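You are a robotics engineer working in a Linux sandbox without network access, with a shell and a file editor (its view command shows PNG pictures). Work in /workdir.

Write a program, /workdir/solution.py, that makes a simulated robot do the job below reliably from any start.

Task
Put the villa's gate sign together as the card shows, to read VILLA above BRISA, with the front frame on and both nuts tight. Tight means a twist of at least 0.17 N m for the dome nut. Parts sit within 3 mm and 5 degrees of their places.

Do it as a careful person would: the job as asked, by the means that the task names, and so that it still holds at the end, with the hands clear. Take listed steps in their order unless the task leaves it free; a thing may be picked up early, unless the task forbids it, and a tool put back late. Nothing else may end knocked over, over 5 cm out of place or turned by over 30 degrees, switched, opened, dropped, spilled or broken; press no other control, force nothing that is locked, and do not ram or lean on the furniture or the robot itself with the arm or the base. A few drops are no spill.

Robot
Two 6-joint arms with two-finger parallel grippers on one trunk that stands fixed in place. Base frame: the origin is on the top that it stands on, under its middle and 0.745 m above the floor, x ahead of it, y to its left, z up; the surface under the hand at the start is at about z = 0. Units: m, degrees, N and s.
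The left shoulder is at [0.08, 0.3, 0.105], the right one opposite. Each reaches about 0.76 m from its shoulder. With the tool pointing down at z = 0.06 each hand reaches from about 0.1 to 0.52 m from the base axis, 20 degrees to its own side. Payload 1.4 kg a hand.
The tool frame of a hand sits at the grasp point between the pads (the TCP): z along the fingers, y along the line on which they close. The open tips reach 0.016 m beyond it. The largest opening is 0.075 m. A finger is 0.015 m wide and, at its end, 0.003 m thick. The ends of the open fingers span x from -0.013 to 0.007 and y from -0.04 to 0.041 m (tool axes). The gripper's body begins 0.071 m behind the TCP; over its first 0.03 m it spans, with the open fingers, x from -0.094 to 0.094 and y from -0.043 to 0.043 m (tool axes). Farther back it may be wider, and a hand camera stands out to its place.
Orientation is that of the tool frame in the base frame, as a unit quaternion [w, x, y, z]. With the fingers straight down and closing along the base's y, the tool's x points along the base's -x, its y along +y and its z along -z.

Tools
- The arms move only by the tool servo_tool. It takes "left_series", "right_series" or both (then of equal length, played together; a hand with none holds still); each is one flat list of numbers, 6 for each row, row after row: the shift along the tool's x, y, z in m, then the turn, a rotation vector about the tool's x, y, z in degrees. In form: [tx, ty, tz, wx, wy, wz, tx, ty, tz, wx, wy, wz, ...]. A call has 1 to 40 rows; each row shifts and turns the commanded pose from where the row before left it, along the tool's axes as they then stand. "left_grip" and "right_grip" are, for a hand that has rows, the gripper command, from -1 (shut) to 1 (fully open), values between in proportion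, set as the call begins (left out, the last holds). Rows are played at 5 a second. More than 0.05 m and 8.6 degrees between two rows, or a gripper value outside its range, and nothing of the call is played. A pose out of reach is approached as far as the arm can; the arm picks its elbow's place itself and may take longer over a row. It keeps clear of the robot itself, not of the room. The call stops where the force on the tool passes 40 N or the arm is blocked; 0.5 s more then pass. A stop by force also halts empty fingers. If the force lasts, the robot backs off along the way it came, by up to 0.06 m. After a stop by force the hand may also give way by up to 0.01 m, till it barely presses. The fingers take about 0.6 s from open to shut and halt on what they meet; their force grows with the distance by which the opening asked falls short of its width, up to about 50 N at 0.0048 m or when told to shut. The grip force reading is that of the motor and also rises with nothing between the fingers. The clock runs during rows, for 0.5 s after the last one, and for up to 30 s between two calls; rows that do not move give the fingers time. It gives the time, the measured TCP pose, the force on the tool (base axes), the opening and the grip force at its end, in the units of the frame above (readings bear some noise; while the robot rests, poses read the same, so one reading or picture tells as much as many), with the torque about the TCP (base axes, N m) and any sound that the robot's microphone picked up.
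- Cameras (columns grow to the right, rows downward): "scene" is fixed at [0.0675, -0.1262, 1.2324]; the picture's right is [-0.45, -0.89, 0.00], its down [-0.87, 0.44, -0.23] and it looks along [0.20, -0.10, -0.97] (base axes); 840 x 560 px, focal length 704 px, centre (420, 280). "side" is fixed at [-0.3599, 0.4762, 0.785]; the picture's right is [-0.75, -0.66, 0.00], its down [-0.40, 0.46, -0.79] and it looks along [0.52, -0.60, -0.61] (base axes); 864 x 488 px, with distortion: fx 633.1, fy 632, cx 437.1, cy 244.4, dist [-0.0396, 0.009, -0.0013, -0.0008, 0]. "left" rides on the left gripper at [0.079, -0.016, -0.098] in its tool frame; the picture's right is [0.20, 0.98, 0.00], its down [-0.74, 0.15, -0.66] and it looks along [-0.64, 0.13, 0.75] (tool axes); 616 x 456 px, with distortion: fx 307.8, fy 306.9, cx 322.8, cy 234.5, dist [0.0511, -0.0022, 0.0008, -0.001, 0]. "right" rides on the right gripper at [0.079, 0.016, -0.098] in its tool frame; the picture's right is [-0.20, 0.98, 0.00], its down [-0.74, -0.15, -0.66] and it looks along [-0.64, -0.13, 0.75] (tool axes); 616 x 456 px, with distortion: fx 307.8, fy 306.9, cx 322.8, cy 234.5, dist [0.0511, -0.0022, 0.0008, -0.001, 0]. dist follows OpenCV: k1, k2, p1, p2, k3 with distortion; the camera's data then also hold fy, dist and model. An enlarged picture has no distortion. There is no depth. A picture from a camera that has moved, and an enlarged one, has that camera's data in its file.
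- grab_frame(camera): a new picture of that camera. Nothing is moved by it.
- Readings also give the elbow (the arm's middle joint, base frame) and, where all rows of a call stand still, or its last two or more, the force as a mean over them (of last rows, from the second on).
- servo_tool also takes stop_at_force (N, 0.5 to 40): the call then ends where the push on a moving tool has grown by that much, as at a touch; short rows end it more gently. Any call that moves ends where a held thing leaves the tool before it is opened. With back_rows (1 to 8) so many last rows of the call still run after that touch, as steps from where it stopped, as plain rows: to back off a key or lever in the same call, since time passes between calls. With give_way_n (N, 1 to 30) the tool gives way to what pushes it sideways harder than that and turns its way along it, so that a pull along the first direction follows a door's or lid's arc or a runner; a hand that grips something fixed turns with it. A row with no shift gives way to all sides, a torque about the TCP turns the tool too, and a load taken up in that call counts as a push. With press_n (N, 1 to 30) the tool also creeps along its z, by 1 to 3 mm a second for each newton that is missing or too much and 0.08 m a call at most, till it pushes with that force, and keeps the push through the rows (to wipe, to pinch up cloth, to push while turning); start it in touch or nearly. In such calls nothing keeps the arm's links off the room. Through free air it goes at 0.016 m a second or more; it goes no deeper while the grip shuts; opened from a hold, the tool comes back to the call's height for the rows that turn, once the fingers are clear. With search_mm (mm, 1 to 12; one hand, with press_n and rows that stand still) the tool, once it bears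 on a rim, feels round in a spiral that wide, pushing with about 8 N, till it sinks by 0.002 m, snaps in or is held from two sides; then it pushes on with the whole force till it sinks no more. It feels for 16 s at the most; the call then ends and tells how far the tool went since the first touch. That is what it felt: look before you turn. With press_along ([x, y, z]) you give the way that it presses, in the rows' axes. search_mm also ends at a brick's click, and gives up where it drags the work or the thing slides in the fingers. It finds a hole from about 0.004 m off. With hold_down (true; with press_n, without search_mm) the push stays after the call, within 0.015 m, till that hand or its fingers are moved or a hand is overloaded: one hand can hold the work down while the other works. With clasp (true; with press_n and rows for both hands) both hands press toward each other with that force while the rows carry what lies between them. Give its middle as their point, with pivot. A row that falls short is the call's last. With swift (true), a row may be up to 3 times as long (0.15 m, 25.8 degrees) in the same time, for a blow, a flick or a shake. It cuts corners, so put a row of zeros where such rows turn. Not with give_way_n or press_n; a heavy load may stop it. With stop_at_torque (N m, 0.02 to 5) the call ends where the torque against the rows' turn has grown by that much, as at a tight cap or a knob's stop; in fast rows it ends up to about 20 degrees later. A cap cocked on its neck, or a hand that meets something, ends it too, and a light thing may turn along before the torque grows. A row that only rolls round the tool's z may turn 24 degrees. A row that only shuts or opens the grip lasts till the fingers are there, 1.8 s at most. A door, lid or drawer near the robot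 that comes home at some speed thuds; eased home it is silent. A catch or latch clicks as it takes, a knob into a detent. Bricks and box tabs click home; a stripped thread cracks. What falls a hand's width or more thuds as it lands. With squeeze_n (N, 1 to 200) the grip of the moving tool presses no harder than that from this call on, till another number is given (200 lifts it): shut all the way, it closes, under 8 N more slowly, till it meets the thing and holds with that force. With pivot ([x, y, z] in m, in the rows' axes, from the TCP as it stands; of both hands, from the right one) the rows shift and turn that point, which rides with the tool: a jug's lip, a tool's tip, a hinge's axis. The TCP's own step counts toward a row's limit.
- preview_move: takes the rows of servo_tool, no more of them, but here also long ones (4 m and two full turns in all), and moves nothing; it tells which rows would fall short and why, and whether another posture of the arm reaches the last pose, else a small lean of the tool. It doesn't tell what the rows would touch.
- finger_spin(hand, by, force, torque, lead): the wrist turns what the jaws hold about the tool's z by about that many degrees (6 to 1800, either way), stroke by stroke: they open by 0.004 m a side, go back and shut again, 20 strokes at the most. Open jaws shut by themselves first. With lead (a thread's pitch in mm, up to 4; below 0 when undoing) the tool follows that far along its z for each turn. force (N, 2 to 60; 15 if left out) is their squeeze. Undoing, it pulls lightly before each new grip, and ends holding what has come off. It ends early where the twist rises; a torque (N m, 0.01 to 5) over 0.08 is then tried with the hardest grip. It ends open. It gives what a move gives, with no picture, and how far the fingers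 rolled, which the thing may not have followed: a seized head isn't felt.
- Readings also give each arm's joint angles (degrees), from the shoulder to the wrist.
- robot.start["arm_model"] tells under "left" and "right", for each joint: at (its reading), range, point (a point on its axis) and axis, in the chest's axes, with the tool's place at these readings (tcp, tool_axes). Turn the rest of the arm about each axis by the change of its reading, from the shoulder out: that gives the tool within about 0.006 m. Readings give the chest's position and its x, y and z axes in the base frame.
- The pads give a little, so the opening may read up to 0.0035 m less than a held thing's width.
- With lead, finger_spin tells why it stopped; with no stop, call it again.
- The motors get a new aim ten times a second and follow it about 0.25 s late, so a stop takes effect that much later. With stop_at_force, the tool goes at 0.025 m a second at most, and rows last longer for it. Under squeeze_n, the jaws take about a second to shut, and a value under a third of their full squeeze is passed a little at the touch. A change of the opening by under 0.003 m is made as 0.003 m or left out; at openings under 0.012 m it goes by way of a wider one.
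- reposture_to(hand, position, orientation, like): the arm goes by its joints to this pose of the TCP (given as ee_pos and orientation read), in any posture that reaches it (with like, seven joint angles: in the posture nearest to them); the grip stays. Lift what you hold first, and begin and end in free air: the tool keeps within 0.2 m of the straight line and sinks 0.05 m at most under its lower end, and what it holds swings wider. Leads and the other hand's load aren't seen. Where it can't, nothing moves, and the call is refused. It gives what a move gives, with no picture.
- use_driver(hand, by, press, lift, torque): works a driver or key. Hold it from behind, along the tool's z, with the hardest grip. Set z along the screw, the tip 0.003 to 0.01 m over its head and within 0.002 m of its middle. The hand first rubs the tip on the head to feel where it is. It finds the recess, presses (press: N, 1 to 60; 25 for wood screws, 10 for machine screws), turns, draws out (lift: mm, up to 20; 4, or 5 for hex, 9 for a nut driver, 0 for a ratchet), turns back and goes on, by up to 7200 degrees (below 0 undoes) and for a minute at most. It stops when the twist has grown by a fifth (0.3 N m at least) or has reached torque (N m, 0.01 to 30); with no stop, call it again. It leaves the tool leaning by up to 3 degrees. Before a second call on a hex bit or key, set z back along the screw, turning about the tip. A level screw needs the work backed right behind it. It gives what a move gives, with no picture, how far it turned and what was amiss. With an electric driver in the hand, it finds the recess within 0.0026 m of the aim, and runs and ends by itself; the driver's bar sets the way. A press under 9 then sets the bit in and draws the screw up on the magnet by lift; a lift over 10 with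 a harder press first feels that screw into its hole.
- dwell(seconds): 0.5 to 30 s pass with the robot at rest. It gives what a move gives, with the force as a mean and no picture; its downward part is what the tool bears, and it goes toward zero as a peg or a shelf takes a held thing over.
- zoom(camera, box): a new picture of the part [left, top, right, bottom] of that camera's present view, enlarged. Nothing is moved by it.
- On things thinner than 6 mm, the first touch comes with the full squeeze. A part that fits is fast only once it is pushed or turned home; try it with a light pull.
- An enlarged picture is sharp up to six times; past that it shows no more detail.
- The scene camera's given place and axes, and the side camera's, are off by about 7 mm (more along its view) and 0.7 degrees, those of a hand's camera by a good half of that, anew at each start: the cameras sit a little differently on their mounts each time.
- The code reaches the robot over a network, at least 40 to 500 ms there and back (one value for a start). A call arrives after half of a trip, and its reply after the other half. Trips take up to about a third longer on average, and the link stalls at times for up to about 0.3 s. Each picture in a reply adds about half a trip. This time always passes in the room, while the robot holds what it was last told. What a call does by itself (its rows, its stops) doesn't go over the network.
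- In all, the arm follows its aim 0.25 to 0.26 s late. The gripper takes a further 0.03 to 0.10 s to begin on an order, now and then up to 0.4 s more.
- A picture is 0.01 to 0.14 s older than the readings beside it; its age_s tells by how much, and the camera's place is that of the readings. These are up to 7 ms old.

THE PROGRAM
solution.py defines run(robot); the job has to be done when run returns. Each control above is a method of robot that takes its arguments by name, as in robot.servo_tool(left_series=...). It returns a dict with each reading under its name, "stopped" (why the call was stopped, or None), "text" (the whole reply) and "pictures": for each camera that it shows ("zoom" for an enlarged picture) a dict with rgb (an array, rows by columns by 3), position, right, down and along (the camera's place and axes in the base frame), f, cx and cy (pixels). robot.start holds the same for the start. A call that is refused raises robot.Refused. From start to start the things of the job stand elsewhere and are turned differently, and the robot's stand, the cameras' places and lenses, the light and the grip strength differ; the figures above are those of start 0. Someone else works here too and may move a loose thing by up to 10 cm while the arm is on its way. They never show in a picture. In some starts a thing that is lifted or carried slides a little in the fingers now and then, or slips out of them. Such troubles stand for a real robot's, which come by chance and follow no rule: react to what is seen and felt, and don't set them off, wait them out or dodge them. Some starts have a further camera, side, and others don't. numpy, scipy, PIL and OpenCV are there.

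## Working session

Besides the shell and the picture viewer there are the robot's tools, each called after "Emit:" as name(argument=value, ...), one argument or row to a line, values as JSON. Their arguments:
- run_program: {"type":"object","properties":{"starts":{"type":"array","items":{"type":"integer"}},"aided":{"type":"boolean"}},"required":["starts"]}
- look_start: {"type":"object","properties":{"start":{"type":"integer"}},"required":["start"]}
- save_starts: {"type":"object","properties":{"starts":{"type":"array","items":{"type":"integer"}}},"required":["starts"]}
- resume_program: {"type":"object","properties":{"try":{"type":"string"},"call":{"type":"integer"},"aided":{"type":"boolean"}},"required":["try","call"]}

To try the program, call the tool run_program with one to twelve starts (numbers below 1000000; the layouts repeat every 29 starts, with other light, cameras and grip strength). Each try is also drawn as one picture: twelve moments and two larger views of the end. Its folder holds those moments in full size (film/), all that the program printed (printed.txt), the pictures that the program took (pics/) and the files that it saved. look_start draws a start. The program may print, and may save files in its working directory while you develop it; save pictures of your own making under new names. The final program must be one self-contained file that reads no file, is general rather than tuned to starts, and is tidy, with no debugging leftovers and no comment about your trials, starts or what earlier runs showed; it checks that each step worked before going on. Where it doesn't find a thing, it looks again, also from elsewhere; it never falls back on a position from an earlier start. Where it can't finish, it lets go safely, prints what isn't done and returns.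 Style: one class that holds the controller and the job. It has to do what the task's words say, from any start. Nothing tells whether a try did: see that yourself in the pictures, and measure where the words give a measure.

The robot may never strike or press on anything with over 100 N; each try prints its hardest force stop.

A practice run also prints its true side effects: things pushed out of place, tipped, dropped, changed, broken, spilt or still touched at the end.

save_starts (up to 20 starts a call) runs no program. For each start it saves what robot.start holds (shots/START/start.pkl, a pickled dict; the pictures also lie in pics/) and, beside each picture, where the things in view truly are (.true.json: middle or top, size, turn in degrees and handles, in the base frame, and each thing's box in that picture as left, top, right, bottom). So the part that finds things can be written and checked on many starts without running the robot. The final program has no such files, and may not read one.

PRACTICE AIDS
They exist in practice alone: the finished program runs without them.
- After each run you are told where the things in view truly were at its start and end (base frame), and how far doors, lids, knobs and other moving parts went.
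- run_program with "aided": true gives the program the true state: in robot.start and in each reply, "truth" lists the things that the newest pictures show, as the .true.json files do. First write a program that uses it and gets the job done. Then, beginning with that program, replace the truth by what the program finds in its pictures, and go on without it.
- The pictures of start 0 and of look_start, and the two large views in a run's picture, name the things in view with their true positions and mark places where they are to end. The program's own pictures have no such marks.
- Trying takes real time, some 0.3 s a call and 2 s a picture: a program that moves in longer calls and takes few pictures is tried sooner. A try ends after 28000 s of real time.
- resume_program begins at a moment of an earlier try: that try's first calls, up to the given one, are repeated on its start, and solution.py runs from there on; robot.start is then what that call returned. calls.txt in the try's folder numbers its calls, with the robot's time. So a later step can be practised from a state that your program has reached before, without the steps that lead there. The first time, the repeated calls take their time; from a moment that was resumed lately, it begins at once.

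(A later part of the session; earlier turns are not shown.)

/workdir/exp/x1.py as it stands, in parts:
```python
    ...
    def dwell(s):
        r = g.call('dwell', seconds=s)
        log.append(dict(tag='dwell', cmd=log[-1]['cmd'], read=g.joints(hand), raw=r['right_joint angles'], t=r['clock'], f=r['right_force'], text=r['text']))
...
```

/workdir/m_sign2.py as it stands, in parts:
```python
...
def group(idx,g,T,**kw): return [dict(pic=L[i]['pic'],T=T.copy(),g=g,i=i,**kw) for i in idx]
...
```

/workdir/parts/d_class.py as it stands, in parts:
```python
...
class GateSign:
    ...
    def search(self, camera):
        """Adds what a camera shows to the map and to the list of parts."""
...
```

```bash
cd /workdir && cat parts/z_debug.py ed.py sb.py build.py ex.sh offline.py; cat resume.txt; ls runs | tail -20
```

```text
import pickle, os, time, sys
np.set_printoptions(precision=2, suppress=True, linewidth=200)
def v6(T): return to_vector(T) / (1, 1, 1, DEG, DEG, DEG)
def _overlay(view, items, gamma=.7):
    im = (255 * (view['image'][..., 2::-1] / 255.) ** gamma).astype(np.uint8).copy()
    im[view['hidden'] > 0] = im[view['hidden'] > 0] // 4 * 3 + np.array([50, 0, 0], np.uint8)
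    for model, T in items:
        pts, n, tg, good = find_edges(view, T, model, .7)
        if not len(pts): continue
        uv, d = project(view, apply(T, pts)); e = np.abs(((tg - uv) * n).sum(1)) * d / view['f']
        for p, g, ee, dd in zip(uv, good, e, d):
            cv2.circle(im, tuple(int(a) for a in (p - .5) * 16), 18, (0, 255, 0) if g and ee < 2.5 * np.hypot(.5 * dd / view['f'], .05) else (0, 0, 255), -1, cv2.LINE_AA, 4)
    return im
def _trace(self, text):
    with open('trace.txt', 'a') as f: f.write(f"{self.count if hasattr(self,'count') else 0} {self.reading.get('clock', 0):.0f}s {text}\n")
def _note(self, text, view=None, items=(), loud=False, chart=False):
    self.notes = getattr(self, 'notes', 0) + 1
    _trace(self, (f'[{self.notes}] ' if view is not None or chart else '') + text)
    if loud and getattr(self, 'verbose', False): print(text)
    if view is not None:
        im = _overlay(view, items); cv2.putText(im, f'{self.notes} {text[:12]}', (4, 16), 0, .5, (0, 0, 255), 1, cv2.LINE_AA)
        cv2.imwrite(f'n{self.notes:04d}.jpg', im, [cv2.IMWRITE_JPEG_QUALITY, 85])
    if chart:
        H = self.heights(); im = cv2.applyColorMap(np.uint8(np.minimum(np.sqrt(H) * 16, 255)), cv2.COLORMAP_JET)
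        cv2.imwrite(f'n{self.notes:04d}.jpg', np.ascontiguousarray(np.swapaxes(im, 0, 1)[::-1, ::-1]))
    if loud or chart:
        state = {k: v for k, v in self.__dict__.items() if k not in ('robot', 'fixtures', 'lens', 'reading', 'scenery') and not callable(v)}
        state['scenery'] = cv2.imencode('.png', np.nan_to_num(self.scenery, nan=999).astype(np.uint16))[1]
        pickle.dump(state, open(f"state{self.count:04d}.pkl", 'wb'))
GateSign.note, GateSign.trace = _note, _trace
def _odd(self, reply):
    usual = ('left_', 'right_', 'clock', 'chest', 'text', 'pictures', 'stopped', 'truth')
    extra = {k: str(v)[:90] for k, v in reply.items() if not k.startswith(usual) and 'allow a turn' not in k and 'every row' not in k and 'times; it' not in k}
    if extra or reply.get('stopped'): self.trace(f"ODD {extra} {reply.get('stopped')}")
    if os.path.exists('/workdir/verbose'): self.trace(reply['text'])
GateSign.odd = _odd
_init = GateSign.__init__
def _resume(self, robot):
    path = '/workdir/resume.txt'
    if robot.start.get('clock', 0) > 1 and os.path.exists(path):
        d, n = open(path).read().split()[:2]
        first = pickle.load(open(f'{d}/first.pkl', 'rb')); start = robot.start
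        class R: pass
        r = R(); r.start = first; _init(self, r); self.robot = robot
        self.__dict__.update(pickle.load(open(f'{d}/state{int(n):04d}.pkl', 'rb')))
        s = cv2.imdecode(self.scenery, -1).astype(np.float32); s[s == 999] = np.nan; self.scenery = s
        self.reading.update(robot.servo_tool(left_series=[0.] * 6)); self.count += 1
        survey = self.survey
        def skip(): del self.survey
        self.survey = skip
    else:
        first = robot.start; _init(self, robot)
    pickle.dump({k: v for k, v in first.items() if k != 'truth'}, open('first.pkl', 'wb'))
GateSign.__init__ = _resume
A,B,C,D=['/workdir/parts/'+f for f in ('a_geom.py','b_vision.py','c_grasp.py','d_class.py')]
def sub(path, old, new):
    s=open(path).read(); assert s.count(old)==1, (path, s.count(old), old[:70]); open(path,'w').write(s.replace(old,new))
def between(path, a, b, new):
    s=open(path).read(); assert s.count(a)==1,(a,s.count(a)); i=s.index(a); j=s.index(b,i) if b else len(s); open(path,'w').write(s[:i]+new+s[j:])
"""sb.py run-glob [context] : setbacks and oddities of runs"""
import sys,glob,re
ctx=int(sys.argv[2]) if len(sys.argv)>2 else 4
for d in sorted(glob.glob('/workdir/runs/'+sys.argv[1])):
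    L=[l.rstrip() for l in open(d+'/trace.txt')]
    K=[l for l in L if ' seen ' not in l and ' lag ' not in l]
    print('#####',d.split('/')[-1],'moves',sum('==' in l for l in L),'hovers',sum(' hover ' in l for l in L),'penalties',[l.split()[-1] for l in L if 'penalty' in l])
    for i,l in enumerate(K):
        if 'SETBACK' in l:
            last=[k for k in K[:i] if '==' in k][-1:]
            for k in dict.fromkeys(last+K[max(0,i-ctx):i+1]): print('  ',k[:140])
            print()
        elif 'ODD' in l and 'torque grew' not in l and 'would fall' not in l or 'survey: missing' in l and '{}' not in l: print('  ',l[:170])
import sys,re,glob
final='final' in sys.argv
s=''.join(open(f).read() for f in sorted(glob.glob('/workdir/parts/*.py')) if not (final and 'z_debug' in f))
if final: s=''.join(l for l in s.splitlines(True) if not l.rstrip().endswith('#D'))
compile(s,'solution.py','exec'); open('/workdir/solution.py','w').write(s); print(len(s.splitlines()),'lines')
#!/bin/sh
cd /workdir && python3 build.py && cat exp/$1.py >> solution.py
import sys,pickle,time; sys.path.insert(0,'/workdir')
from solution import *; import solution
from tools_plot import things
class R: pass
def make(s):
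    r=R(); r.start=pickle.load(open(f'/workdir/shots/{s}/start.pkl','rb')); g=GateSign.__new__(GateSign); solution._init(g,r); g.note=g.trace=lambda *a,**k:None
    th=things(s); v=make_view(r.start['pictures']['scene'],camera_pose(r.start['pictures']['scene']))
    sg=[x for x in th if x['name']=='sign back']
    S=flat(sg[0]['centre'][0]*1000-14,sg[0]['centre'][1]*1000,-90*DEG) if sg else spot(v,'sign',0,(200,450,-400,400))[0][1]
    g.sign=dict(kind='sign',letter=None,pose=S,mapped=S); g.scenery[:]=0; g.sign_found=True; letters=iter(np.random.default_rng(s).permutation(list('VILLABRISA')))
    for x in th:
        k={'letter tile':'tile','dome nut':'nut','front frame':'frame'}.get(x['name']); T=flat(x['centre'][0]*1000,x['centre'][1]*1000,x['yaw']*DEG*(k!='nut'),14*(k=='frame'))
        if k: g.loose.append(dict(kind=k,letter=next(letters) if k=="tile" else None,pose=T,mapped=T)); g.ground.append(T[:2,3]); g.rest=T if k=="frame" else g.rest
    for y,rad in ((500,53),(-520,47)): paint(g.scenery,flat(420,S[1,3]+y,0),disc(0,0,rad+15),POT_TOP,0)
    return g
if __name__=='__main__':
  for s in map(int,sys.argv[1:]):
    g=make(s); out=[]; t=time.time()
    for _ in range(24):
        if len(g.nuts)==2: break
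        try: move,part,finish,where=g.next_move()
        except RuntimeError as e: out.append(str(e)); break
        if not np.isfinite(move[0]): out.append(f"FAIL {part['kind']} {v6(part['pose'])[[0,1,5]]}"); break
        c,h,gr,T,fin=move; out.append(f"{part['kind'][0]}{h[0].upper()}{c:.0f}"+('' if fin else '>'))
        if c>45 and out[-2:-1]==out[-1:]: out.append(f"STUCK {v6(part['pose'])[[0,1,5]]}"); break
        if not fin: part['pose']=T; continue
        g.loose=[p for p in g.loose if p is not part]
        if part['kind']=='tile': g.tiles[where]=g.slot_pose(where)
        elif part['kind']=='frame': g.frame=T
        else: g.nuts[where]=True
    print(s,' '.join(out),f'{time.time()-t:.0f}s',flush=True)
/workdir/runs/020_start3 21
008_start0
012_start0
013_start0
014_start0
015_start0
016_start0
017_start0
018_start0
019_start0
020_start1
020_start2
020_start3
020_start4
021_start3
022_start3
023_start3
024_start3
025_start3
025_start4
025_start5
```

```bash
cd /workdir && python3 sb.py '025*' 14 | head -120
```

```text
##### 025_start3 moves 21 hovers 73 penalties ['inf', 'inf', '10']
   360 502s == frame None at [ 483. -544.   14.  -82.] right cost 5.0 grasp 13.8 1.8 to [ 319. -233.   90.]
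   395 546s [294] hold frame changed [-0.01  0.01 -0.   -0.01 -0.    0.01] 0.78 151
   395 546s [295] sight sign moved [ 0.11 -0.22  0.28  0.07 -0.13  0.  ] 0.94 196
   395 546s hover 17: miss 0.44 [ 0.2   0.01 -0.53 -0.03  0.04 -0.26]
   396 549s sunk to [-1.53 -0.49 -6.13 -0.02  0.04 -0.26]
   397 549s [296] hold frame changed [ 0.03 -0.05 -0.04 -0.    0.02  0.02] 0.63 123
   397 549s [297] sight sign moved [-0.19 -0.12 -0.39 -0.01  0.01  0.01] 0.89 161
   397 549s frame at [-0.3  -0.59  6.67 -0.06  0.08  0.27]
   400 552s [299] hold frame changed [-0.    0.04  0.03 -0.01 -0.01 -0.01] 0.80 155
   400 552s [300] sight sign moved [ 0.35  0.05  0.14 -0.02  0.04 -0.03] 0.93 194
   400 552s hover 17: miss 0.37 [-0.06  0.33  0.35  0.16 -0.13  0.18]
   401 555s sunk to [-1.8   0.08 -6.51 -0.05 -0.13 -0.04]
   402 555s [301] hold frame changed [-0.03 -0.26  0.02  0.24  0.05  0.05] 0.63 123
   402 555s [302] sight sign moved [-0.34 -0.02 -0.04 -0.03 -0.06  0.13] 0.86 162
   402 555s frame at [-0.35 -0.13  6.83  0.25 -0.14 -0.03]
   403 557s SETBACK the frame does not go over the studs

##### 025_start4 moves 18 hovers 85 penalties []
##### 025_start5 moves 24 hovers 89 penalties ['inf', 'inf']
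   122 160s == tile R at [  49. -121.    0.  -22.] left cost 2.1 grasp 58 0.4 to (1, 1)
   117 154s sunk to [ 0.81  0.66  0.1   0.21 -0.07 -0.09]
   119 156s [88] hold tile changed [ 0.1   0.01  0.03  0.02 -0.37  0.03] 0.78 59
   119 156s [89] sight sign moved [ 1.09  0.41 -0.16  0.01  0.01 -0.02] 0.97 64
   119 156s before release [ 2.69  0.09  2.28 -0.27 -0.05  0.3 ] lift 2.5
   122 160s [91] sight sign moved [-1.27 -0.53  0.91  0.16  0.   -0.02] 0.92 77
   122 160s [92] tile (0, 3) off [ 0.58  0.36  0.2  -0.2   0.12  0.63] 0.93 67
   122 160s tile (0, 4) off [-0.05  0.38  0.34 -0.26  0.22  0.49] 0.94 68
   122 160s routes left [-89.  36.  69.  72.  84. -66.] worst 6944
   123 160s routes left [-89.  36.  69.  72.  84. -66.] worst 6944
   126 165s [95] sight tile moved [-1.38 -5.53  0.98 -0.4   0.05 -0.  ] 0.94 92
   128 167s [96] sight tile moved [-0.56  0.14  0.12 -0.18  0.13 -0.09] 0.90 88
   128 167s hover 15: miss 0.59 [-0.38 -0.45  0.03 -0.52 -0.35 -0.25]
   129 170s sunk to [-2.08 -0.61 -8.31 -0.52 -0.35 -0.25]
   129 170s SETBACK the fingers do not get down to the tile

   145 184s == tile L at [ 190. -111.    0.  -79.] left cost 2.1 grasp 58 0.4 to (0, 2)
   173 231s [129] sight sign moved [ 0.12 -0.18 -0.17  0.    0.05  0.08] 0.78 71
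   173 231s hover 12: miss 0.48 [ 0.12 -0.45 -0.33 -0.12 -0.12 -0.03]
   174 233s sunk to [-0.43 -0.1  -9.   -0.12 -0.12 -0.03]
   176 235s [130] hold tile changed [ 0.1  -0.01 -0.05  0.01 -0.25  0.01] 0.81 61
   176 235s [131] sight sign moved [-0.54  0.2   0.3   0.12 -0.04 -0.04] 0.77 70
   176 235s hover 12: miss 0.66 [-0.54 -0.41 -0.22 -0.09 -0.25 -0.08]
   177 237s sunk to [-0.36  0.54 -8.53 -0.17 -0.49 -0.24]
   179 240s [132] hold tile changed [-0.1  -0.01 -0.   -0.04  0.3   0.02] 0.81 61
   179 240s [133] sight sign moved [-0.03  0.09 -0.19 -0.07  0.17  0.02] 0.77 70
   179 240s hover 12: miss 0.81 [ 0.68 -0.37 -0.37 -0.03  0.13  0.  ]
   181 242s [134] hold tile changed [ 0.04 -0.    0.01 -0.05 -0.13 -0.1 ] 0.84 63
   181 242s [135] sight sign moved [ 0.48 -0.23 -0.17  0.01 -0.   -0.1 ] 0.75 69
   181 242s hover 12: miss 0.79 [ 0.69  0.34 -0.35  0.13 -0.41  0.24]
   182 245s sunk to [ 0.07  0.59 -8.85  0.21 -0.49  0.23]
   182 245s SETBACK the tile does not go down into its row

   204 270s == tile L at [491. 233.   0.   0.] left cost 4.4 grasp 58 1.8 to (0, 2)
   181 242s [134] hold tile changed [ 0.04 -0.    0.01 -0.05 -0.13 -0.1 ] 0.84 63
   181 242s [135] sight sign moved [ 0.48 -0.23 -0.17  0.01 -0.   -0.1 ] 0.75 69
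   181 242s hover 12: miss 0.79 [ 0.69  0.34 -0.35  0.13 -0.41  0.24]
   182 245s sunk to [ 0.07  0.59 -8.85  0.21 -0.49  0.23]
   182 245s SETBACK the tile does not go down into its row
   183 247s routes left [-9. 43. 59. 71. 90. -9.] worst 0
   187 258s sunk to [ 0.6   1.03 -2.94 -0.01 -0.01 -0.21]
   190 262s [137] sight tile moved [ 0.03 -0.51  0.58  0.04 -0.24  0.25] 0.87 85
   190 262s routes left [142.  15.  72.  82.  90.   0.] worst 0
   204 270s [149] survey: missing {}
   204 270s routes left [-10.  31.  78.  56.  88. -10.] worst 0
   205 270s routes left [-10.  31.  78.  56.  88. -10.] worst 0
   208 285s [151] sight tile moved [ 14.84 -22.77  23.78   3.9   -3.65   4.27] 0.15 13
   208 285s SETBACK the tile is not where it was
```

```bash
cd /workdir && sed -n '385,410p' runs/025_start3/calls.txt | cut -c1-160; grep -n -E "^(36[0-9]|37[0-9]|38[0-9]) " runs/025_start3/trace.txt | grep -v " lag " | cut -c1-170 | head -60; ls exp | head -40
```

```text
385 534.2 s zoom
386 535.8 s servo_tool
387 537.5 s servo_tool
388 537.6 s zoom
389 540.2 s servo_tool
390 540.2 s zoom
391 542.4 s servo_tool
392 544.2 s servo_tool
393 544.2 s zoom
394 546.2 s servo_tool
395 546.3 s zoom
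396 548.8 s servo_tool
397 548.9 s zoom
398 550.5 s servo_tool
399 552.2 s servo_tool
400 552.3 s zoom
401 554.9 s servo_tool
402 554.9 s zoom
403 557.1 s servo_tool
404 559.5 s servo_tool
405 560.7 s servo_tool
406 561.9 s servo_tool
407 566.1 s servo_tool
408 567.4 s servo_tool
409 570.0 s servo_tool
410 570.1 s preview_move
463:360 502s [262] sight sign moved [-0.03  0.33  0.67 -0.02  0.09 -0.05] 0.99 83
464:360 502s [263] tile (1, 4) off [ 0.44 -0.3  -0.19 -0.45  0.11  0.24] 0.92 66
465:360 502s tile (1, 0) off [ 0.06  0.5  -0.    0.   -0.   -0.34] 0.00 0
466:360 502s tile (1, 1) off [-0.55 -0.   -0.    0.   -0.    0.16] 0.00 0
467:360 502s tile (1, 2) off [-1.01 -0.22 -0.49 -0.22 -0.08  0.18] 0.98 46
468:360 502s tile (1, 3) off [-1.01 -0.01 -0.16 -0.7  -0.01  0.01] 0.97 70
469:360 502s == frame None at [ 483. -544.   14.  -82.] right cost 5.0 grasp 13.8 1.8 to [ 319. -233.   90.]
470:360 502s routes right [-32.  47.  48.  71. 101.  47.] worst 0
471:361 502s routes right [-32.  47.  48.  71. 101.  47.] worst 0
473:364 506s [269] sight frame moved [ 2.35  1.62  1.37 -0.07 -0.09 -0.12] 0.73 168
475:366 508s [270] sight frame moved [-0.12 -0.27 -0.32 -0.07 -0.02 -0.11] 0.79 171
476:366 508s hover 15: miss 1.35 [-1.53  0.36 -0.61 -0.04 -0.27  0.12]
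478:368 510s [271] sight frame moved [-0.01  0.12  0.01  0.06 -0.06 -0.03] 0.77 168
479:368 510s hover 15: miss 0.28 [-0.25  0.14  0.02  0.1   0.3  -0.27]
480:369 513s sunk to [ 2.72 -0.26  5.68  0.38  0.64 -0.55]
481:370 513s [272] sight frame moved [-0.75  0.56  0.33  0.1  -0.11  0.27] 0.74 161
482:372 515s [273] grip moved it [-0.58 -0.63  0.01 -0.17 -0.07  0.08] 0.73; planned [ 0.69  0.14  6.32  0.37 -0.74 -0.09]
483:372 515s gripped 13.7 force 51.6
484:374 518s [275] hold frame changed [ 1.17  0.17  6.3   0.36 -0.69 -0.1 ] 0.87 170
485:374 518s routes right [  8.  -5. 121.  58.  73. -84.] worst 0
487:377 526s [276] hold frame changed [-0.52  0.03 -0.01  0.02 -0.05  0.05] 0.85 164
488:377 526s [277] sight sign moved [-0.73  0.01  0.28 -0.2  -0.02 -0.07] 0.93 201
490:379 528s [278] hold frame changed [ 0.01  0.01  0.   -0.01 -0.01 -0.  ] 0.84 162
491:379 528s [279] sight sign moved [ 0.04  0.01  0.26 -0.04  0.07  0.04] 0.90 197
492:379 528s hover 30: miss 0.63 [ 0.2   0.47 -0.85 -0.12  0.01  0.15]
494:381 530s [280] hold frame changed [ 0.01 -0.06 -0.    0.06  0.01 -0.  ] 0.78 151
495:381 530s [281] sight sign moved [ 0.09 -0.1  -0.29  0.09 -0.05 -0.14] 0.93 196
496:381 530s hover 17: miss 0.71 [-0.42 -0.47  0.46  0.02 -0.17 -0.22]
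498:383 532s [282] hold frame changed [-0.03  0.    0.01 -0.01  0.01  0.01] 0.79 153
499:383 532s [283] sight sign moved [-0.53 -0.05  0.3  -0.05 -0.05  0.1 ] 0.92 194
500:383 532s hover 17: miss 0.60 [ 0.15 -0.45 -0.95  0.11 -0.04 -0.07]
501:384 534s sunk to [-1.21 -0.29 -5.99  0.19 -0.12 -0.08]
502:385 534s [284] hold frame changed [ 0.01 -0.04 -0.05 -0.01  0.01  0.03] 0.63 122
503:385 534s [285] sight sign moved [-0.06 -0.22 -0.62 -0.12  0.06  0.09] 0.91 167
504:385 534s frame at [-0.41 -0.5   6.69 -0.34 -0.05 -0.03]
506:388 538s [287] hold frame changed [-0.01  0.04  0.03  0.   -0.01 -0.  ] 0.79 153
507:388 538s [288] sight sign moved [ 0.55  0.22  0.2   0.08  0.04 -0.16] 0.88 185
508:388 538s hover 17: miss 0.54 [ 0.46 -0.39  0.31 -0.19 -0.11 -0.05]
509:389 540s sunk to [-1.52 -0.06 -6.43 -0.11 -0.03 -0.07]
x1.py
x2.py
x3.py
x4.py
x5.py
x6.py
x7.py
x8.py
x9.py
```

```bash
cd /workdir && cat > an4.py <<'E'
import sys,glob,re
for d in sorted(glob.glob('/workdir/runs/'+sys.argv[1])):
    L=[l.rstrip() for l in open(d+'/trace.txt')]
    print('##',d[-12:])
    for i,l in enumerate(L):
        if '==' in l:
            seg=[]
            for k in L[i+1:]:
                if '==' in k or 'gripped' in k: break
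                seg.append(k)
            s=[k for k in seg if 'sunk' in k]; r=[k for k in seg if 'routes' in k]; h=[k for k in seg if 'hover' in k]; p=[k for k in seg if 'planned' in k]
            if s: print(l.split('==')[1][:16], re.search(r'\[.*\]',r[-1]).group(0), 'hov',re.search(r'\[.*\]',h[-1]).group(0)[:20], 'sunk',re.search(r'\[.*\]',s[0]).group(0), p[0].split('planned')[1][:20] if p else '')
E
python3 an4.py '025*' | cut -c1-190; sed -n 472,481p runs/025_start3/trace.txt | cut -c1-170
```

```text
## s/025_start3
 tile A at [ 203 [-77.  26.  85.  65.  89.  83.] hov [-0.92  0.11 -1.2    sunk [ 0.72 -2.2   2.31  0.59  0.17 -0.04]  [ 0.82  0.06  3.03 
 tile L at [286. [47. 22. 91. 63. 88.  6.] hov [-0.45 -0.07 -0.05 - sunk [ 0.06  0.76  0.35 -0.12  0.13 -0.33]  [-0.42 -0.03  1.82 
 tile L at [ 502 [ 17.  42.  59.  69.  84. -34.] hov [-0.85  0.19 -1.01   sunk [ 1.23  1.77  2.62 -0.07  0.14 -0.29]  [-1.01  0.14  3.04 
 tile I at [ 318 [-52.  26.  86.  65.  88.  48.] hov [-0.2   1.04  0.32 - sunk [ 0.76 -0.02  0.12  0.12  0.08  0.07]  [ 0.19 -0.04  0.86 
 tile V at [  82 [-76. -13. 129.  60.  88. -60.] hov [-0.71 -0.03  0.41 - sunk [-0.75  1.08  0.29 -0.19  0.02 -0.4 ]  [-0.3  -0.03  0.34 
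 tile B at [424. [-34.  38.  67.  74.  92.  59.] hov [ 0.05 -1.03 -0.12 - sunk [ 0.68 -0.35  0.78  0.08  0.17 -0.06]  [ 0.32 -0.07  1.07 
 tile B at [ 256 [50. 18. 97. 62. 88. 17.] hov [-0.51  0.95 -0.42   sunk [ 0.24  0.96  0.09  0.38 -0.1   0.05]  [-0.22  0.02  0.59 
 tile R at [ 566 [ -8.  49.  47.  69.  77. -44.] hov [-0.92 -0.63 -1.69   sunk [ 0.34  1.28  2.69 -0.32  0.34  0.22]  [-0.27  0.14  3.06 
 tile I at [ 480 [ -0.  40.  63.  73.  88. -39.] hov [ 0.13 -0.85 -0.35 - sunk [-0.21 -0.57 -0.18 -0.36 -0.27 -0.34]  [-0.4   0.11  0.92 
 tile S at [216. [ 69.  34.  73.  69.  88. -14.] hov [-0.24 -0.43 -0.38 - sunk [ 0.17  0.3   0.33 -0.22  0.27  0.01]  [ 0.23 -0.07  0.94 
 tile A at [ 93. [-85.  32.  74.  64.  94.   9.] hov [ 0.3  -0.13  1.48 - sunk [-1.06  0.58  0.4  -0.26 -0.02 -0.25]  [ 1.14 -0.06 -0.57 
 tile A at [195. [ 65.  -5. 122.  59.  88. -57.] hov [ 0.16  1.22  1.09 - sunk [-0.68 -0.09 -1.63  0.18  0.07 -0.08]  [ 0.07 -0.04 -0.76 
 frame None at [ [-32.  47.  48.  71. 101.  47.] hov [-0.25  0.14  0.02   sunk [ 2.72 -0.26  5.68  0.38  0.64 -0.55]  [ 0.69  0.14  6.32 
 frame None at [ [ 20.  -0. 116.  61.  88. -72.] hov [ 0.35 -0.27 -1.2    sunk [ 0.02 -0.6  -0.88 -0.11  0.09 -0.02]  [-1.5   0.64 -0.37 
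 nut None at [39 [26. 25. 88. 64. 88. 83.] hov [-0.48 -0.27  1.02   sunk [-0.39 -0.02  0.58  0.22  0.06  0.14]  [ 0.14 -1.05  1.89 
 nut None at [30 [48. 26. 85. 65. 88. 90.] hov [-0.82  0.73  0.42 - sunk [-0.41 -0.5   0.58 -0.04 -0.04  0.21]  [-1.67  1.71  2.79 
## s/025_start4
 tile B at [208. [-60.   8. 109.  61.  93.  -1.] hov [-0.39  0.99 -1.36   sunk [ 0.24  1.39 -0.33  0.12 -0.08  0.09]  [ 0.3   0.08  0.46 
 tile R at [ 171 [-83.  37.  67.  73.  93.  64.] hov [-0.22  0.56  0.59 - sunk [ 1.31  0.6  -0.33 -0.12 -0.04  0.05]  [-0.19  0.08  0.81 
 tile A at [357. [  27.    3.  115.   60.   92. -104.] hov [ 0.44 -1.05 -1.11   sunk [-0.54  0.12 -0.54 -0.13  0.2  -0.24]  [ 0.33  0.05  0.2  
 tile L at [522. [-21.  48.  48.  78. 100.  65.] hov [-0.6   0.04 -1.2  - sunk [ 0.03 -0.28  1.31  0.02  0.03 -0.01]  [-0.45  0.1   1.97 
 tile I at [133. [-47.  -7. 130.  70.  98. -17.] hov [ 0.38  0.42  0.66   sunk [-0.04  0.35 -1.29  0.13 -0.12 -0.32]  [-0.18  0.09 -0.9  
 tile S at [246. [ -2. -14. 132.  64.  85.  64.] hov [ 0.35 -0.81  2.17   sunk [ 0.3   0.1  -1.08 -0.22  0.34 -0.12]  [ 0.31  0.07 -0.59 
 tile A at [ 403 [22. 25. 87. 64. 91.  3.] hov [-0.99  0.24 -0.05 - sunk [ 0.92  0.75  0.18  0.06  0.11 -0.08]  [ 0.66 -0.04  1.04 
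 tile A at [ 345 [ 25.   9. 108.  59.  91.  85.] hov [ 0.07  0.86 -2.03   sunk [ 0.52  0.11  0.08  0.18  0.2  -0.4 ]  [ 0.22  0.08  1.48 
 tile L at [525. [-31.  43.  60.  51.  99.  16.] hov [ 0.36  0.65 -1.02   sunk [ 1.1   1.11  0.79  0.17  0.21 -0.22]  [ 0.07  0.34  1.27 
 tile L at [438. [ -9.  25.  87.  66.  92. -67.] hov [ 0.99  0.55  0.56 - sunk [-0.4   0.34 -0.4   0.06  0.37 -0.11]  [ 0.63  0.07  0.06 
 tile I at [ 188 [-22.  -2. 130.  72.  85.  14.] hov [ 0.89  0.08  0.18 - sunk [-0.21 -0.07 -0.38 -0.17  0.13 -0.29]  [ 0.06 -0.71  0.06 
 tile I at [ 199 [-72.   8. 108.  61.  93.  51.] hov [-0.13  0.62  0.07 - sunk [1.84 0.53 0.3  0.03 0.51 0.06]  [ 0.92  0.06  1.04 
 tile V at [ 289 [-29. -18. 132.  49.  83. -33.] hov [-0.67  0.15  0.2  - sunk [-0.56  0.09  0.56 -0.04  0.17 -0.3 ]  [ 0.85  0.14  1.46 
 frame None at [ [ 4. 48. 46. 81. 99. 86.] hov [-0.53 -1.06  0.49   sunk [ 0.51 -1.6   2.96  0.65  0.12 -0.34]  [-1.22  0.02  3.09 
 nut None at [33 [ -1.   0. 118.  59.  92. -73.] hov [ 0.14  0.8   0.19 - sunk [-0.86  0.79  0.22 -0.19  0.1   0.03]  [0.   0.18 0.91 1.6
 nut None at [49 [-12.  33.  76.  69.  93.  96.] hov [ 0.01  0.33 -0.36 - sunk [ 0.49  0.06  0.57 -0.   -0.   -0.13]  [-0.06 -0.13  0.2  
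## s/025_start5
 tile B at [190. [ 46.  -5. 123.  63.  90.   0.] hov [ 0.15 -0.18  0.76 - sunk [ 0.12  0.35 -0.29 -0.09  0.13 -0.28]  [-0.12  0.03  0.25 
 tile A at [525. [-19.  48.  50.  71.  80. -43.] hov [-0.98  0.51 -0.36   sunk [-0.76  1.58  1.46 -0.2   0.17  0.13]  [-0.41  0.01  2.11 
 tile L at [169. [-70.  25.  86.  68.  91.  -4.] hov [ 0.62  0.66 -0.   - sunk [-1.53  1.05 -0.61  0.02  0.03 -0.04]  [-0.3   0.08  1.47 
 tile R at [  49 [142.  15.  72.  82.  90.   0.] hov [-0.38 -0.45  0.03 - sunk [-2.08 -0.61 -8.31 -0.52 -0.35 -0.25] 
 tile L at [ 190 [-72.  40.  63.  69.  93.   7.] hov [-0.59 -0.27 -1.5  - sunk [ 1.64 -0.65  1.11  0.09  0.09 -0.31]  [ 1.77  0.05  1.98 
 tile L at [549. [-6. 46. 54. 65. 88. -8.] hov [ 1.34 -0.85  1.49 - sunk [ 1.56 -0.61 -0.04 -0.06  0.17 -0.2 ]  [ 1.22  0.01  2.42 
 tile I at [333. [ -3.  10. 107.  63.  91. -42.] hov [ 0.99  0.54 -0.1  - sunk [ 1.43  1.35  0.4  -0.24 -0.03 -0.14]  [ 1.65  0.05  1.75 
 tile R at [  49 [ 99. -22. 134.  62.  82. -61.] hov [ 0.17 -0.18 -0.19   sunk [-0.33 -1.33 -0.36  0.04  0.11 -0.18]  [ 0.07  0.14  0.13 
 tile V at [ 277 [  4.  -2. 120.  61.  91.  24.] hov [-0.12 -0.02 -0.03 - sunk [ 0.48 -0.05 -0.86 -0.24  0.02 -0.21]  [ 0.34 -0.1   0.33 
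 tile V at [195. [-63.  27.  84.  69.  91. -92.] hov [-0.61 -0.25 -0.93   sunk [-0.99  1.45 -0.15 -0.    0.1   0.15]  [-0.89  0.08  0.91 
 tile I at [ 218 [ -8.  -7. 126.  66.  95. -31.] hov [ 0.06 -0.6   1.46   sunk [-0.12 -0.32  0.35  0.05  0.19 -0.01]  [ 0.46 -0.06  0.83 
 tile I at [ 257 [ 50.   0. 117.  60.  90. -71.] hov [ 0.62 -0.24  0.35 - sunk [ 0.34 -0.56 -0.61 -0.16  0.38 -0.26]  [-0.85  0.12  0.56 
 tile S at [522. [12. 54. 39. 80. 90.  1.] hov [ 0.8   0.01 -0.42   sunk [ 0.96  0.87  1.68  0.1   0.3  -0.07]  [ 0.04 -1.    2.13 
 tile S at [345. [ -5.  10. 107.  63.  91. -65.] hov [-0.16  1.05 -0.34 - sunk [-0.53 -0.03 -0.32 -0.1   0.36 -0.15]  [-0.32  0.07  0.21 
 tile A at [ 528 [29. 42. 61. 51. 92.  3.] hov [-0.84 -0.27 -1.05   sunk [ 0.48  0.86  1.51  0.11  0.24 -0.08]  [ 0.59  0.13  2.1  
 frame None at [ [ 3. 28. 80. 69. 99. 81.] hov [-0.6  -0.19  0.07 - sunk [ 0.13  0.46  0.37 -0.32 -0.17 -0.26]  [-0.78  0.1   0.29 
 nut None at [43 [  7.  25.  89.  67.  90. -83.] hov [ 0.79  0.92  0.01 - sunk [ 0.27  0.38 -0.88 -0.01  0.17 -0.09]  [-0.12  1.03 -1.13 
 nut None at [46 [-18.  40.  64.  76.  91. -93.] hov [ 0.23  0.79  0.67 - sunk [-0.92  0.4   0.07  0.01 -0.01 -0.22]  [-0.06 -1.47  3.03 
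 nut None at [22 [ 46.   2. 116.  60.  90.  89.] hov [ 0.46  0.78 -1.37   sunk [ 0.52 -0.08 -1.04  0.03 -0.13 -0.05]  [-1.12  0.08 -0.79 
363 506s lag [-0.52  0.24  0.55 -0.64 -0.08 -0.49] was [-0.81  0.18  0.59 -0.53 -0.32 -0.79]
364 506s [269] sight frame moved [ 2.35  1.62  1.37 -0.07 -0.09 -0.12] 0.73 168
365 508s lag [-0.51  0.21  0.74 -0.66 -0.33 -0.65] was [-0.52  0.24  0.55 -0.64 -0.08 -0.49]
366 508s [270] sight frame moved [-0.12 -0.27 -0.32 -0.07 -0.02 -0.11] 0.79 171
366 508s hover 15: miss 1.35 [-1.53  0.36 -0.61 -0.04 -0.27  0.12]
367 510s lag [-0.47 -0.25  1.52 -1.23 -0.05 -0.34] was [-0.51  0.22  0.65 -0.65 -0.21 -0.57]
368 510s [271] sight frame moved [-0.01  0.12  0.01  0.06 -0.06 -0.03] 0.77 168
368 510s hover 15: miss 0.28 [-0.25  0.14  0.02  0.1   0.3  -0.27]
369 513s sunk to [ 2.72 -0.26  5.68  0.38  0.64 -0.55]
370 513s [272] sight frame moved [-0.75  0.56  0.33  0.1  -0.11  0.27] 0.74 161
```

```bash
cd /workdir && cat > exp/x10.py <<'E'

def run(robot):
    for cam in robot.start['pictures'] if 'pictures' in robot.start and robot.start['pictures'] else ():
        print(cam)
    for cam in ('scene','side','left'):
        try:
            r = robot.grab_frame(camera=cam); cv2.imwrite(f'z_{cam}.png', r['pictures'][cam]['rgb'][..., ::-1])
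        except Exception as e: print(e)
    print(r['text'])
    r = robot.dwell(seconds=0.5); print(r['text'])
E
./ex.sh x10; sed -n '126,131p' runs/025_start5/calls.txt
```

```text
1572 lines
126 165.1 s zoom
127 167.3 s servo_tool
128 167.4 s zoom
129 169.7 s servo_tool
130 172.3 s servo_tool
131 172.6 s preview_move
```

Emit:
resume_program(
  try="025_start5",
  call=129,
)

```text
start 5: the program ran to its end; ended at 172 s after 4 calls; force stops 0; side effects: none; picture: runs/026_start5/film.png
truly, at the start (base frame, m): letter tile middle [0.279, -0.27, 0.005], turned -21.0 degrees; letter tile middle [0.336, 0.254, 0.005], turned 39.0 degrees; letter tile middle [0.191, -0.119, 0.005], turned -79.0 degrees; letter tile middle [0.171, -0.022, 0.005], turned -65.0 degrees; letter tile middle [0.533, -0.054, 0.005], turned -157.0 degrees; letter tile middle [0.192, 0.443, 0.005], turned 46.0 degrees; letter tile middle [0.049, -0.13, 0.005], turned -22.0 degrees; letter tile middle [0.22, -0.362, 0.005], turned 22.0 degrees; letter tile middle [0.527, 0.399, 0.005], turned 101.0 degrees; letter tile middle [0.531, 0.15, 0.005], turned 25.0 degrees; front frame middle [0.462, -0.269, 0.017], turned -80.0 degrees; dome nut middle [0.469, 0.118, 0.009], turned 0.0 degrees; dome nut middle [0.436, 0.3, 0.009], turned -45.0 degrees; frame rest middle [0.462, -0.269, 0.007], turned -80.0 degrees; clay flower pot middle [0.405, -0.47, 0.038], turned -90.0 degrees; clay flower pot middle [0.435, 0.55, 0.043], turned -90.0 degrees
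truly, at the end (base frame, m): letter tile middle [0.279, -0.27, 0.005], turned -21.0 degrees; letter tile middle [0.336, 0.254, 0.005], turned 39.0 degrees; letter tile middle [0.191, -0.119, 0.005], turned -79.0 degrees; letter tile middle [0.354, 0.019, 0.009], turned -89.0 degrees; letter tile middle [0.533, -0.054, 0.005], turned -157.0 degrees; letter tile middle [0.286, 0.111, 0.009], turned -90.0 degrees; letter tile middle [0.049, -0.13, 0.005], turned -22.0 degrees; letter tile middle [0.22, -0.362, 0.005], turned 22.0 degrees; letter tile middle [0.527, 0.399, 0.005], turned 101.0 degrees; letter tile middle [0.354, -0.011, 0.009], turned -89.0 degrees; front frame middle [0.462, -0.269, 0.017], turned -80.0 degrees; dome nut middle [0.469, 0.118, 0.009], turned 0.0 degrees; dome nut middle [0.436, 0.3, 0.009], turned -45.0 degrees; sign back middle [0.335, 0.05, 0.013], turned -90.0 degrees; frame rest middle [0.462, -0.269, 0.007], turned -80.0 degrees
taken
clock: 171.5
left_ee_pos: [0.0452, -0.1307, 0.0365]
left_orientation: [0.058, 0.191, 0.98, -0.02]
left_force: [-0.4, -0.8, -0.6]
left_mean force: [-0.25, 0.03, 0.13]
left_wrist_torque: [0.01, 0.0, 0.01]
left_grip_width: 0.072
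left_finger_force: 0.0
left_joint angles: [88.9, 37.8, 0.0, 73.4, 65.1, 96.0, 66.7]
left_elbow: [0.0631, 0.1179, 0.314]
right_ee_pos: [-0.2017, -0.5047, 0.1886]
right_orientation: [0.031, 0.942, 0.322, -0.093]
right_force: [0.1, -0.7, 0.3]
right_mean force: [0.28, -0.13, 0.08]
right_wrist_torque: [0.0, 0.01, 0.02]
right_grip_width: 0.0749
right_finger_force: 0.0
right_joint angles: [-141.9, 14.8, 0.0, 72.3, 81.8, 90.2, 0.2]
right_elbow: [-0.009, -0.3539, 0.3599]
chest position: [0.0001, -0.0001, 0.105]
chest axes: [[1.0, 0.0, 0.0], [0.0, 1.0, 0.0], [0.0, 0.0, 1.0]]
```

```bash
cd /workdir && ls runs/026_start5 | head; ls runs/026_start5/z_*; python3 mont.py view/a.png 2 1 runs/026_start5/z_*.png; cat mont.py
```

```text
calls.txt
film
film.png
pics
printed.txt
solution.py
z_left.png
z_scene.png
z_side.png
runs/026_start5/z_left.png
runs/026_start5/z_scene.png
runs/026_start5/z_side.png
import sys,cv2,numpy as np
def mont(files,out,cols=2,scale=1.0):
    ims=[]
    for f in files:
        im=cv2.imread(f) if isinstance(f,str) else f
        if scale!=1: im=cv2.resize(im,None,fx=scale,fy=scale,interpolation=cv2.INTER_AREA if scale<1 else cv2.INTER_CUBIC)
        if isinstance(f,str):
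            im=im.copy(); cv2.putText(im,f.split('/')[-1][:-4],(5,18),0,.55,(0,0,255),1,cv2.LINE_AA)
        ims.append(im)
    h=max(i.shape[0] for i in ims); w=max(i.shape[1] for i in ims)
    while len(ims)%cols: ims.append(np.zeros((h,w,3),np.uint8))
    ims=[cv2.copyMakeBorder(i,0,h-i.shape[0],0,w-i.shape[1],0) for i in ims]
    cv2.imwrite(out,np.vstack([np.hstack(ims[i:i+cols]) for i in range(0,len(ims),cols)]))
if __name__=='__main__':
    mont(sys.argv[4:],sys.argv[1],int(sys.argv[2]),float(sys.argv[3]))
```

View /workdir/view/a.png

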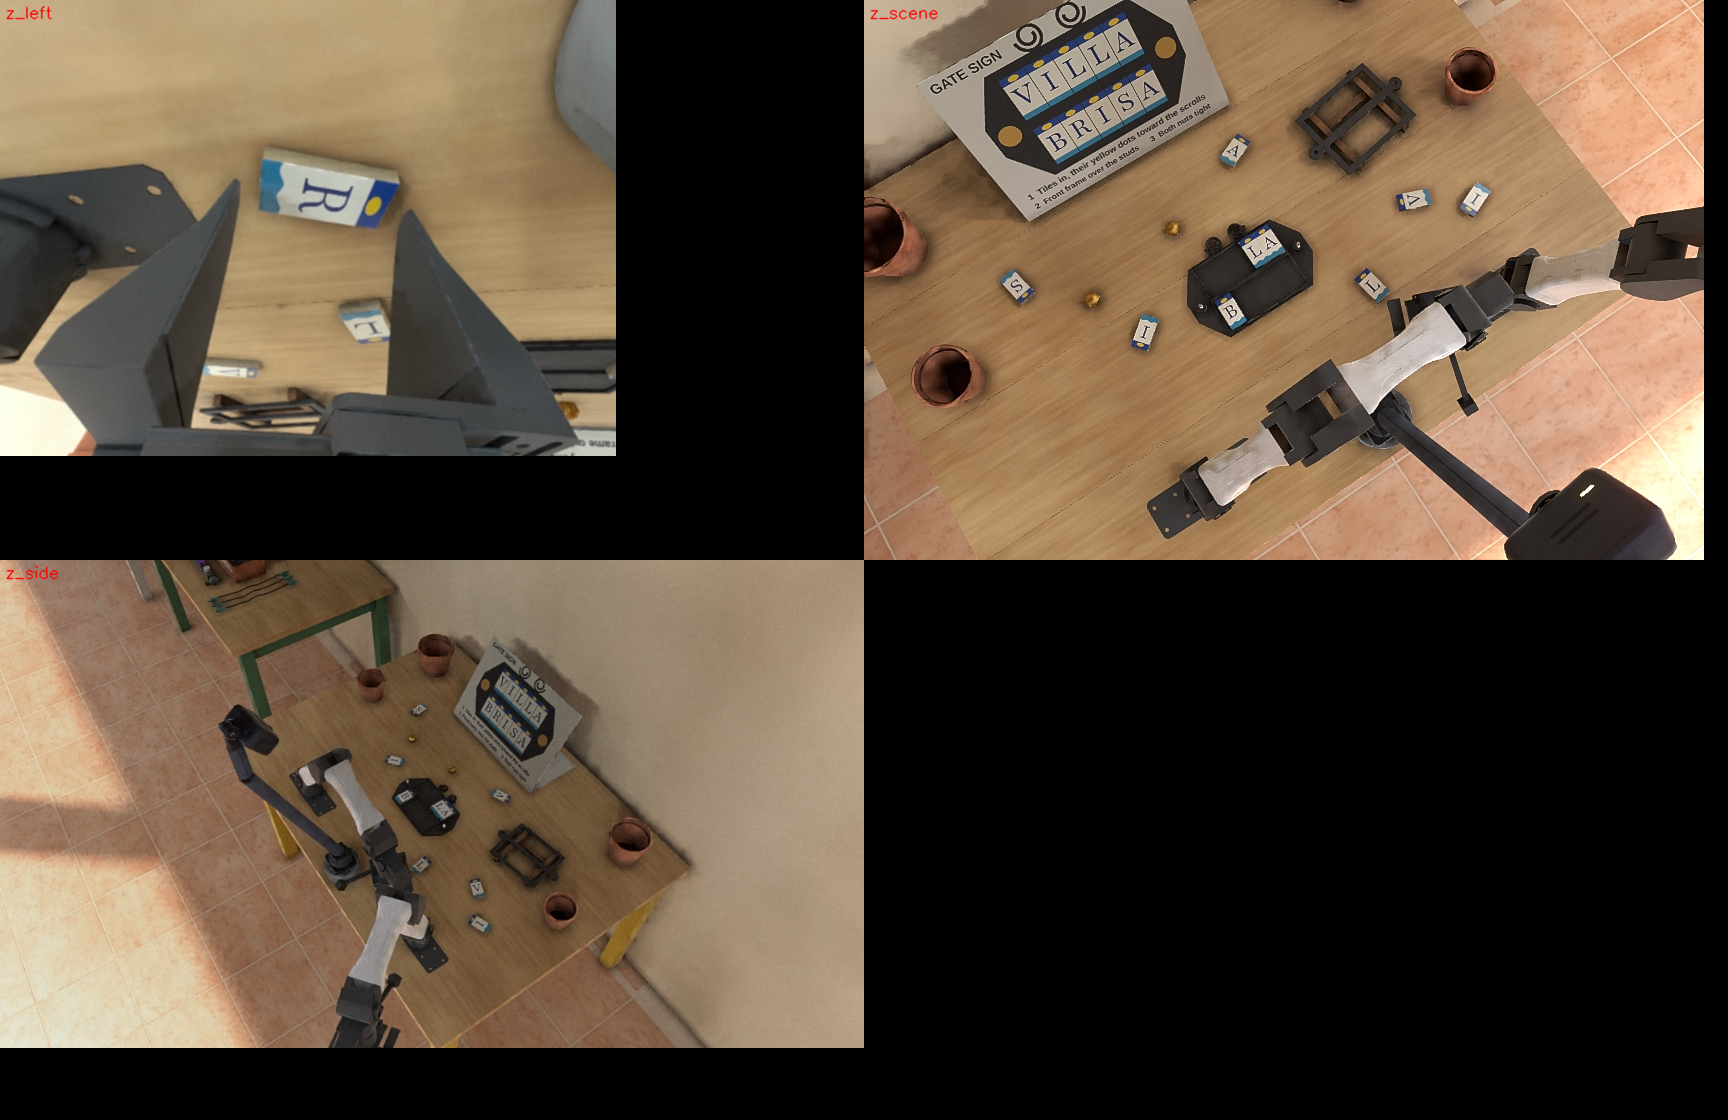

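```bash
cd /workdir && cat > exp/x10.py <<'E'

def run(robot):
    print(robot.start['text'][:900])
    for i in range(3):
        r = robot.servo_tool(left_series=[0,0,0.002,0,0,0]*1+[0]*6); print(r['left_ee_pos'], r['left_force'], r['left_joint angles'], [k for k in r if not k.startswith(('left_','right_'))])
E
./ex.sh x10; grep -E "^12[3-9] " runs/025_start5/trace.txt | cut -c1-170
```

```text
1572 lines
123 160s routes left [-89.  36.  69.  72.  84. -66.] worst 6944
125 165s lag [-0.34  0.56 -0.36  0.17 -0.66 -0.57] was [-0.14  0.19  0.08 -0.12 -0.41 -0.31]
126 165s [95] sight tile moved [-1.38 -5.53  0.98 -0.4   0.05 -0.  ] 0.94 92
127 167s lag [-0.17  0.31  0.12 -0.3  -0.31 -0.19] was [-0.34  0.56 -0.36  0.17 -0.66 -0.57]
128 167s [96] sight tile moved [-0.56  0.14  0.12 -0.18  0.13 -0.09] 0.90 88
128 167s hover 15: miss 0.59 [-0.38 -0.45  0.03 -0.52 -0.35 -0.25]
129 170s sunk to [-2.08 -0.61 -8.31 -0.52 -0.35 -0.25]
129 170s SETBACK the fingers do not get down to the tile
```

Emit:
resume_program(
  try="025_start5",
  call=129,
)

```text
start 5: the program ran to its end; ended at 173 s after 3 calls; force stops 0; side effects: none; picture: runs/027_start5/film.png
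truly, at the start (base frame, m): letter tile middle [0.279, -0.27, 0.005], turned -21.0 degrees; letter tile middle [0.336, 0.254, 0.005], turned 39.0 degrees; letter tile middle [0.191, -0.119, 0.005], turned -79.0 degrees; letter tile middle [0.171, -0.022, 0.005], turned -65.0 degrees; letter tile middle [0.533, -0.054, 0.005], turned -157.0 degrees; letter tile middle [0.192, 0.443, 0.005], turned 46.0 degrees; letter tile middle [0.049, -0.13, 0.005], turned -22.0 degrees; letter tile middle [0.22, -0.362, 0.005], turned 22.0 degrees; letter tile middle [0.527, 0.399, 0.005], turned 101.0 degrees; letter tile middle [0.531, 0.15, 0.005], turned 25.0 degrees; front frame middle [0.462, -0.269, 0.017], turned -80.0 degrees; dome nut middle [0.469, 0.118, 0.009], turned 0.0 degrees; dome nut middle [0.436, 0.3, 0.009], turned -45.0 degrees; frame rest middle [0.462, -0.269, 0.007], turned -80.0 degrees; clay flower pot middle [0.405, -0.47, 0.038], turned -90.0 degrees; clay flower pot middle [0.435, 0.55, 0.043], turned -90.0 degrees
truly, at the end (base frame, m): letter tile middle [0.279, -0.27, 0.005], turned -21.0 degrees; letter tile middle [0.336, 0.254, 0.005], turned 39.0 degrees; letter tile middle [0.191, -0.119, 0.005], turned -79.0 degrees; letter tile middle [0.354, 0.019, 0.009], turned -89.0 degrees; letter tile middle [0.533, -0.054, 0.005], turned -157.0 degrees; letter tile middle [0.286, 0.111, 0.009], turned -90.0 degrees; letter tile middle [0.049, -0.13, 0.005], turned -22.0 degrees; letter tile middle [0.22, -0.362, 0.005], turned 22.0 degrees; letter tile middle [0.527, 0.399, 0.005], turned 101.0 degrees; letter tile middle [0.354, -0.011, 0.009], turned -89.0 degrees; front frame middle [0.462, -0.269, 0.017], turned -80.0 degrees; dome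 nut middle [0.469, 0.118, 0.009], turned 0.0 degrees; dome nut middle [0.436, 0.3, 0.009], turned -45.0 degrees; sign back middle [0.335, 0.05, 0.013], turned -90.0 degrees; frame rest middle [0.462, -0.269, 0.007], turned -80.0 degrees
clock: 169.7
left_ee_pos: [0.0452, -0.1307, 0.0366]
left_orientation: [0.058, 0.191, 0.98, -0.02]
left_force: [-0.1, 0.2, 0.1]
left_wrist_torque: [0.0, 0.01, 0.01]
left_grip_width: 0.072
left_finger_force: 0.0
left_joint angles: [88.9, 37.8, 0.0, 73.4, 65.1, 96.0, 66.7]
left_elbow: [0.0631, 0.1179, 0.314]
right_ee_pos: [-0.2017, -0.5047, 0.1886]
right_orientation: [0.031, 0.942, 0.322, -0.093]
right_force: [0.8, -0.5, 0.3]
right_wrist_torque: [0.01, 0.0, 0.01]
right_grip_width: 0.0749
right_finger_force: 0.1
right_joint angles: [-141.9, 14.8, 0.0, 72.3, 81.8, 90.2, 0.2]
right_elbow: [-0.009, -0.3539, 0.3599]
left joints allow a turn about the tool's z of: [0.0, -50.0]
chest position: [0.0001, -0.0001, 0.105]
chest axes: [[1.0, 0.0, 0.0], [0.0, 1.0, 0.0], [0.0, 0.0, 1.0]]
[0.0452, -0.1307, 0.0365] [-0.3, -0.6, -0.1] [88.9, 37.8, 0.0, 73.4, 65.1, 96.0, 66.7] ['stopped', 'text', 'clock', "left joints allow a turn about the tool's z of", 'chest position', 'chest axes', 'pictures']
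[0.0452, -0.1307, 0.0365] [0.1, -0.3, 0.2] [88.9, 37.8, 0.0, 73.4, 65.1, 96.0, 66.7] ['stopped', 'text', 'clock', "left joints allow a turn about the tool's z of", 'chest position', 'chest axes', 'pictures']
[0.0452, -0.1307, 0.0365] [0.1, -0.5, -0.3] [88.9, 37.8, 0.0, 73.4, 65.1, 96.0, 66.7] ['stopped', 'text', 'clock', "left joints allow a turn about the tool's z of", 'chest position', 'chest axes', 'pictures']
```

```bash
cd /workdir && cat > exp/x10.py <<'E'

def run(robot):
    print(robot.start['text'][:330])
    for cam,b in (('left',None),('side',[380,200,480,290]),('scene',[330,210,450,290])):
        r = robot.grab_frame(camera=cam) if b is None else robot.zoom(camera=cam, box=b)
        cv2.imwrite(f'z_{cam}.png', list(r['pictures'].values())[0]['rgb'][..., ::-1])
E
./ex.sh x10; grep -E "^(15[0-9]|16[0-9]|17[0-4]) " runs/025_start5/trace.txt | grep -v " lag " | cut -c1-170
```

```text
1572 lines
150 202s [111] sight tile moved [ 2.49 -1.09  0.13 -0.16 -0.11 -0.12] 0.89 87
152 205s [112] sight tile moved [ 0.15 -0.46  0.06 -0.14 -0.   -0.04] 0.87 85
152 205s hover 15: miss 2.11 [ 1.21  1.69 -0.53  0.15 -0.09 -0.04]
154 207s [113] sight tile moved [ 0.2   0.2   0.34  0.02 -0.08  0.02] 0.86 84
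154 207s hover 15: miss 1.47 [ 1.22  0.92  0.43  0.28 -0.09  0.13]
156 209s [114] sight tile moved [-0.25  0.13 -0.3   0.05  0.13 -0.05] 0.91 89
156 209s hover 15: miss 0.63 [-0.59 -0.27 -1.5  -0.11 -0.33 -0.29]
157 212s sunk to [ 1.64 -0.65  1.11  0.09  0.09 -0.31]
158 212s [115] sight tile moved [ 0.28 -0.17  0.48  0.04 -0.24  0.14] 0.81 79
160 214s [116] grip moved it [-0.55  1.3  -0.4  -0.19  0.03 -0.04] 0.84; planned [ 1.77  0.05  1.98 -0.09 -0.38 -0.29]
160 214s gripped 56.9 force 52.0
162 217s [118] hold tile changed [ 1.79  0.06  1.94 -0.12 -0.4  -0.29] 0.87 66
162 217s slot (0, 2) low -61.20 high 1.03
162 217s routes left [-42.  26.  84.  65.  97.  48.] worst 0
165 221s [120] hold tile changed [-0.38 -0.09  0.55 -0.12  0.23 -0.02] 0.91 68
165 221s [121] sight sign moved [ 9.39 -0.37 -2.64  1.15  2.45 -1.45] 0.90 77
167 224s [122] hold tile changed [ 0.29  0.04 -0.17  0.11 -0.34 -0.09] 0.89 67
167 224s [123] sight sign moved [ 0.56 -0.34  0.26 -0.35 -0.22  0.02] 0.75 68
167 224s hover 24: miss 1.98 [ 1.85 -0.7  -0.08 -0.06 -0.3   0.17]
169 226s [124] hold tile changed [-0.02  0.   -0.03 -0.02  0.16  0.02] 0.93 70
169 226s [125] sight sign moved [ 0.67  0.17 -0.02 -0.   -0.1  -0.17] 0.75 69
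169 226s hover 12: miss 2.85 [ 2.16 -1.75 -0.93 -0.07  0.6  -0.02]
171 228s [126] hold tile changed [-0.08 -0.04  0.07 -0.01  0.04 -0.03] 0.89 67
171 228s [127] sight sign moved [ 0.6  -0.24 -0.1   0.1  -0.03 -0.04] 0.77 71
171 228s hover 12: miss 2.10 [ 1.98 -0.53 -0.63  0.03  0.18 -0.05]
173 231s [128] hold tile changed [ 0.16  0.06 -0.06  0.14 -0.25  0.07] 0.81 60
173 231s [129] sight sign moved [ 0.12 -0.18 -0.17  0.    0.05  0.08] 0.78 71
173 231s hover 12: miss 0.48 [ 0.12 -0.45 -0.33 -0.12 -0.12 -0.03]
174 233s sunk to [-0.43 -0.1  -9.   -0.12 -0.12 -0.03]
```

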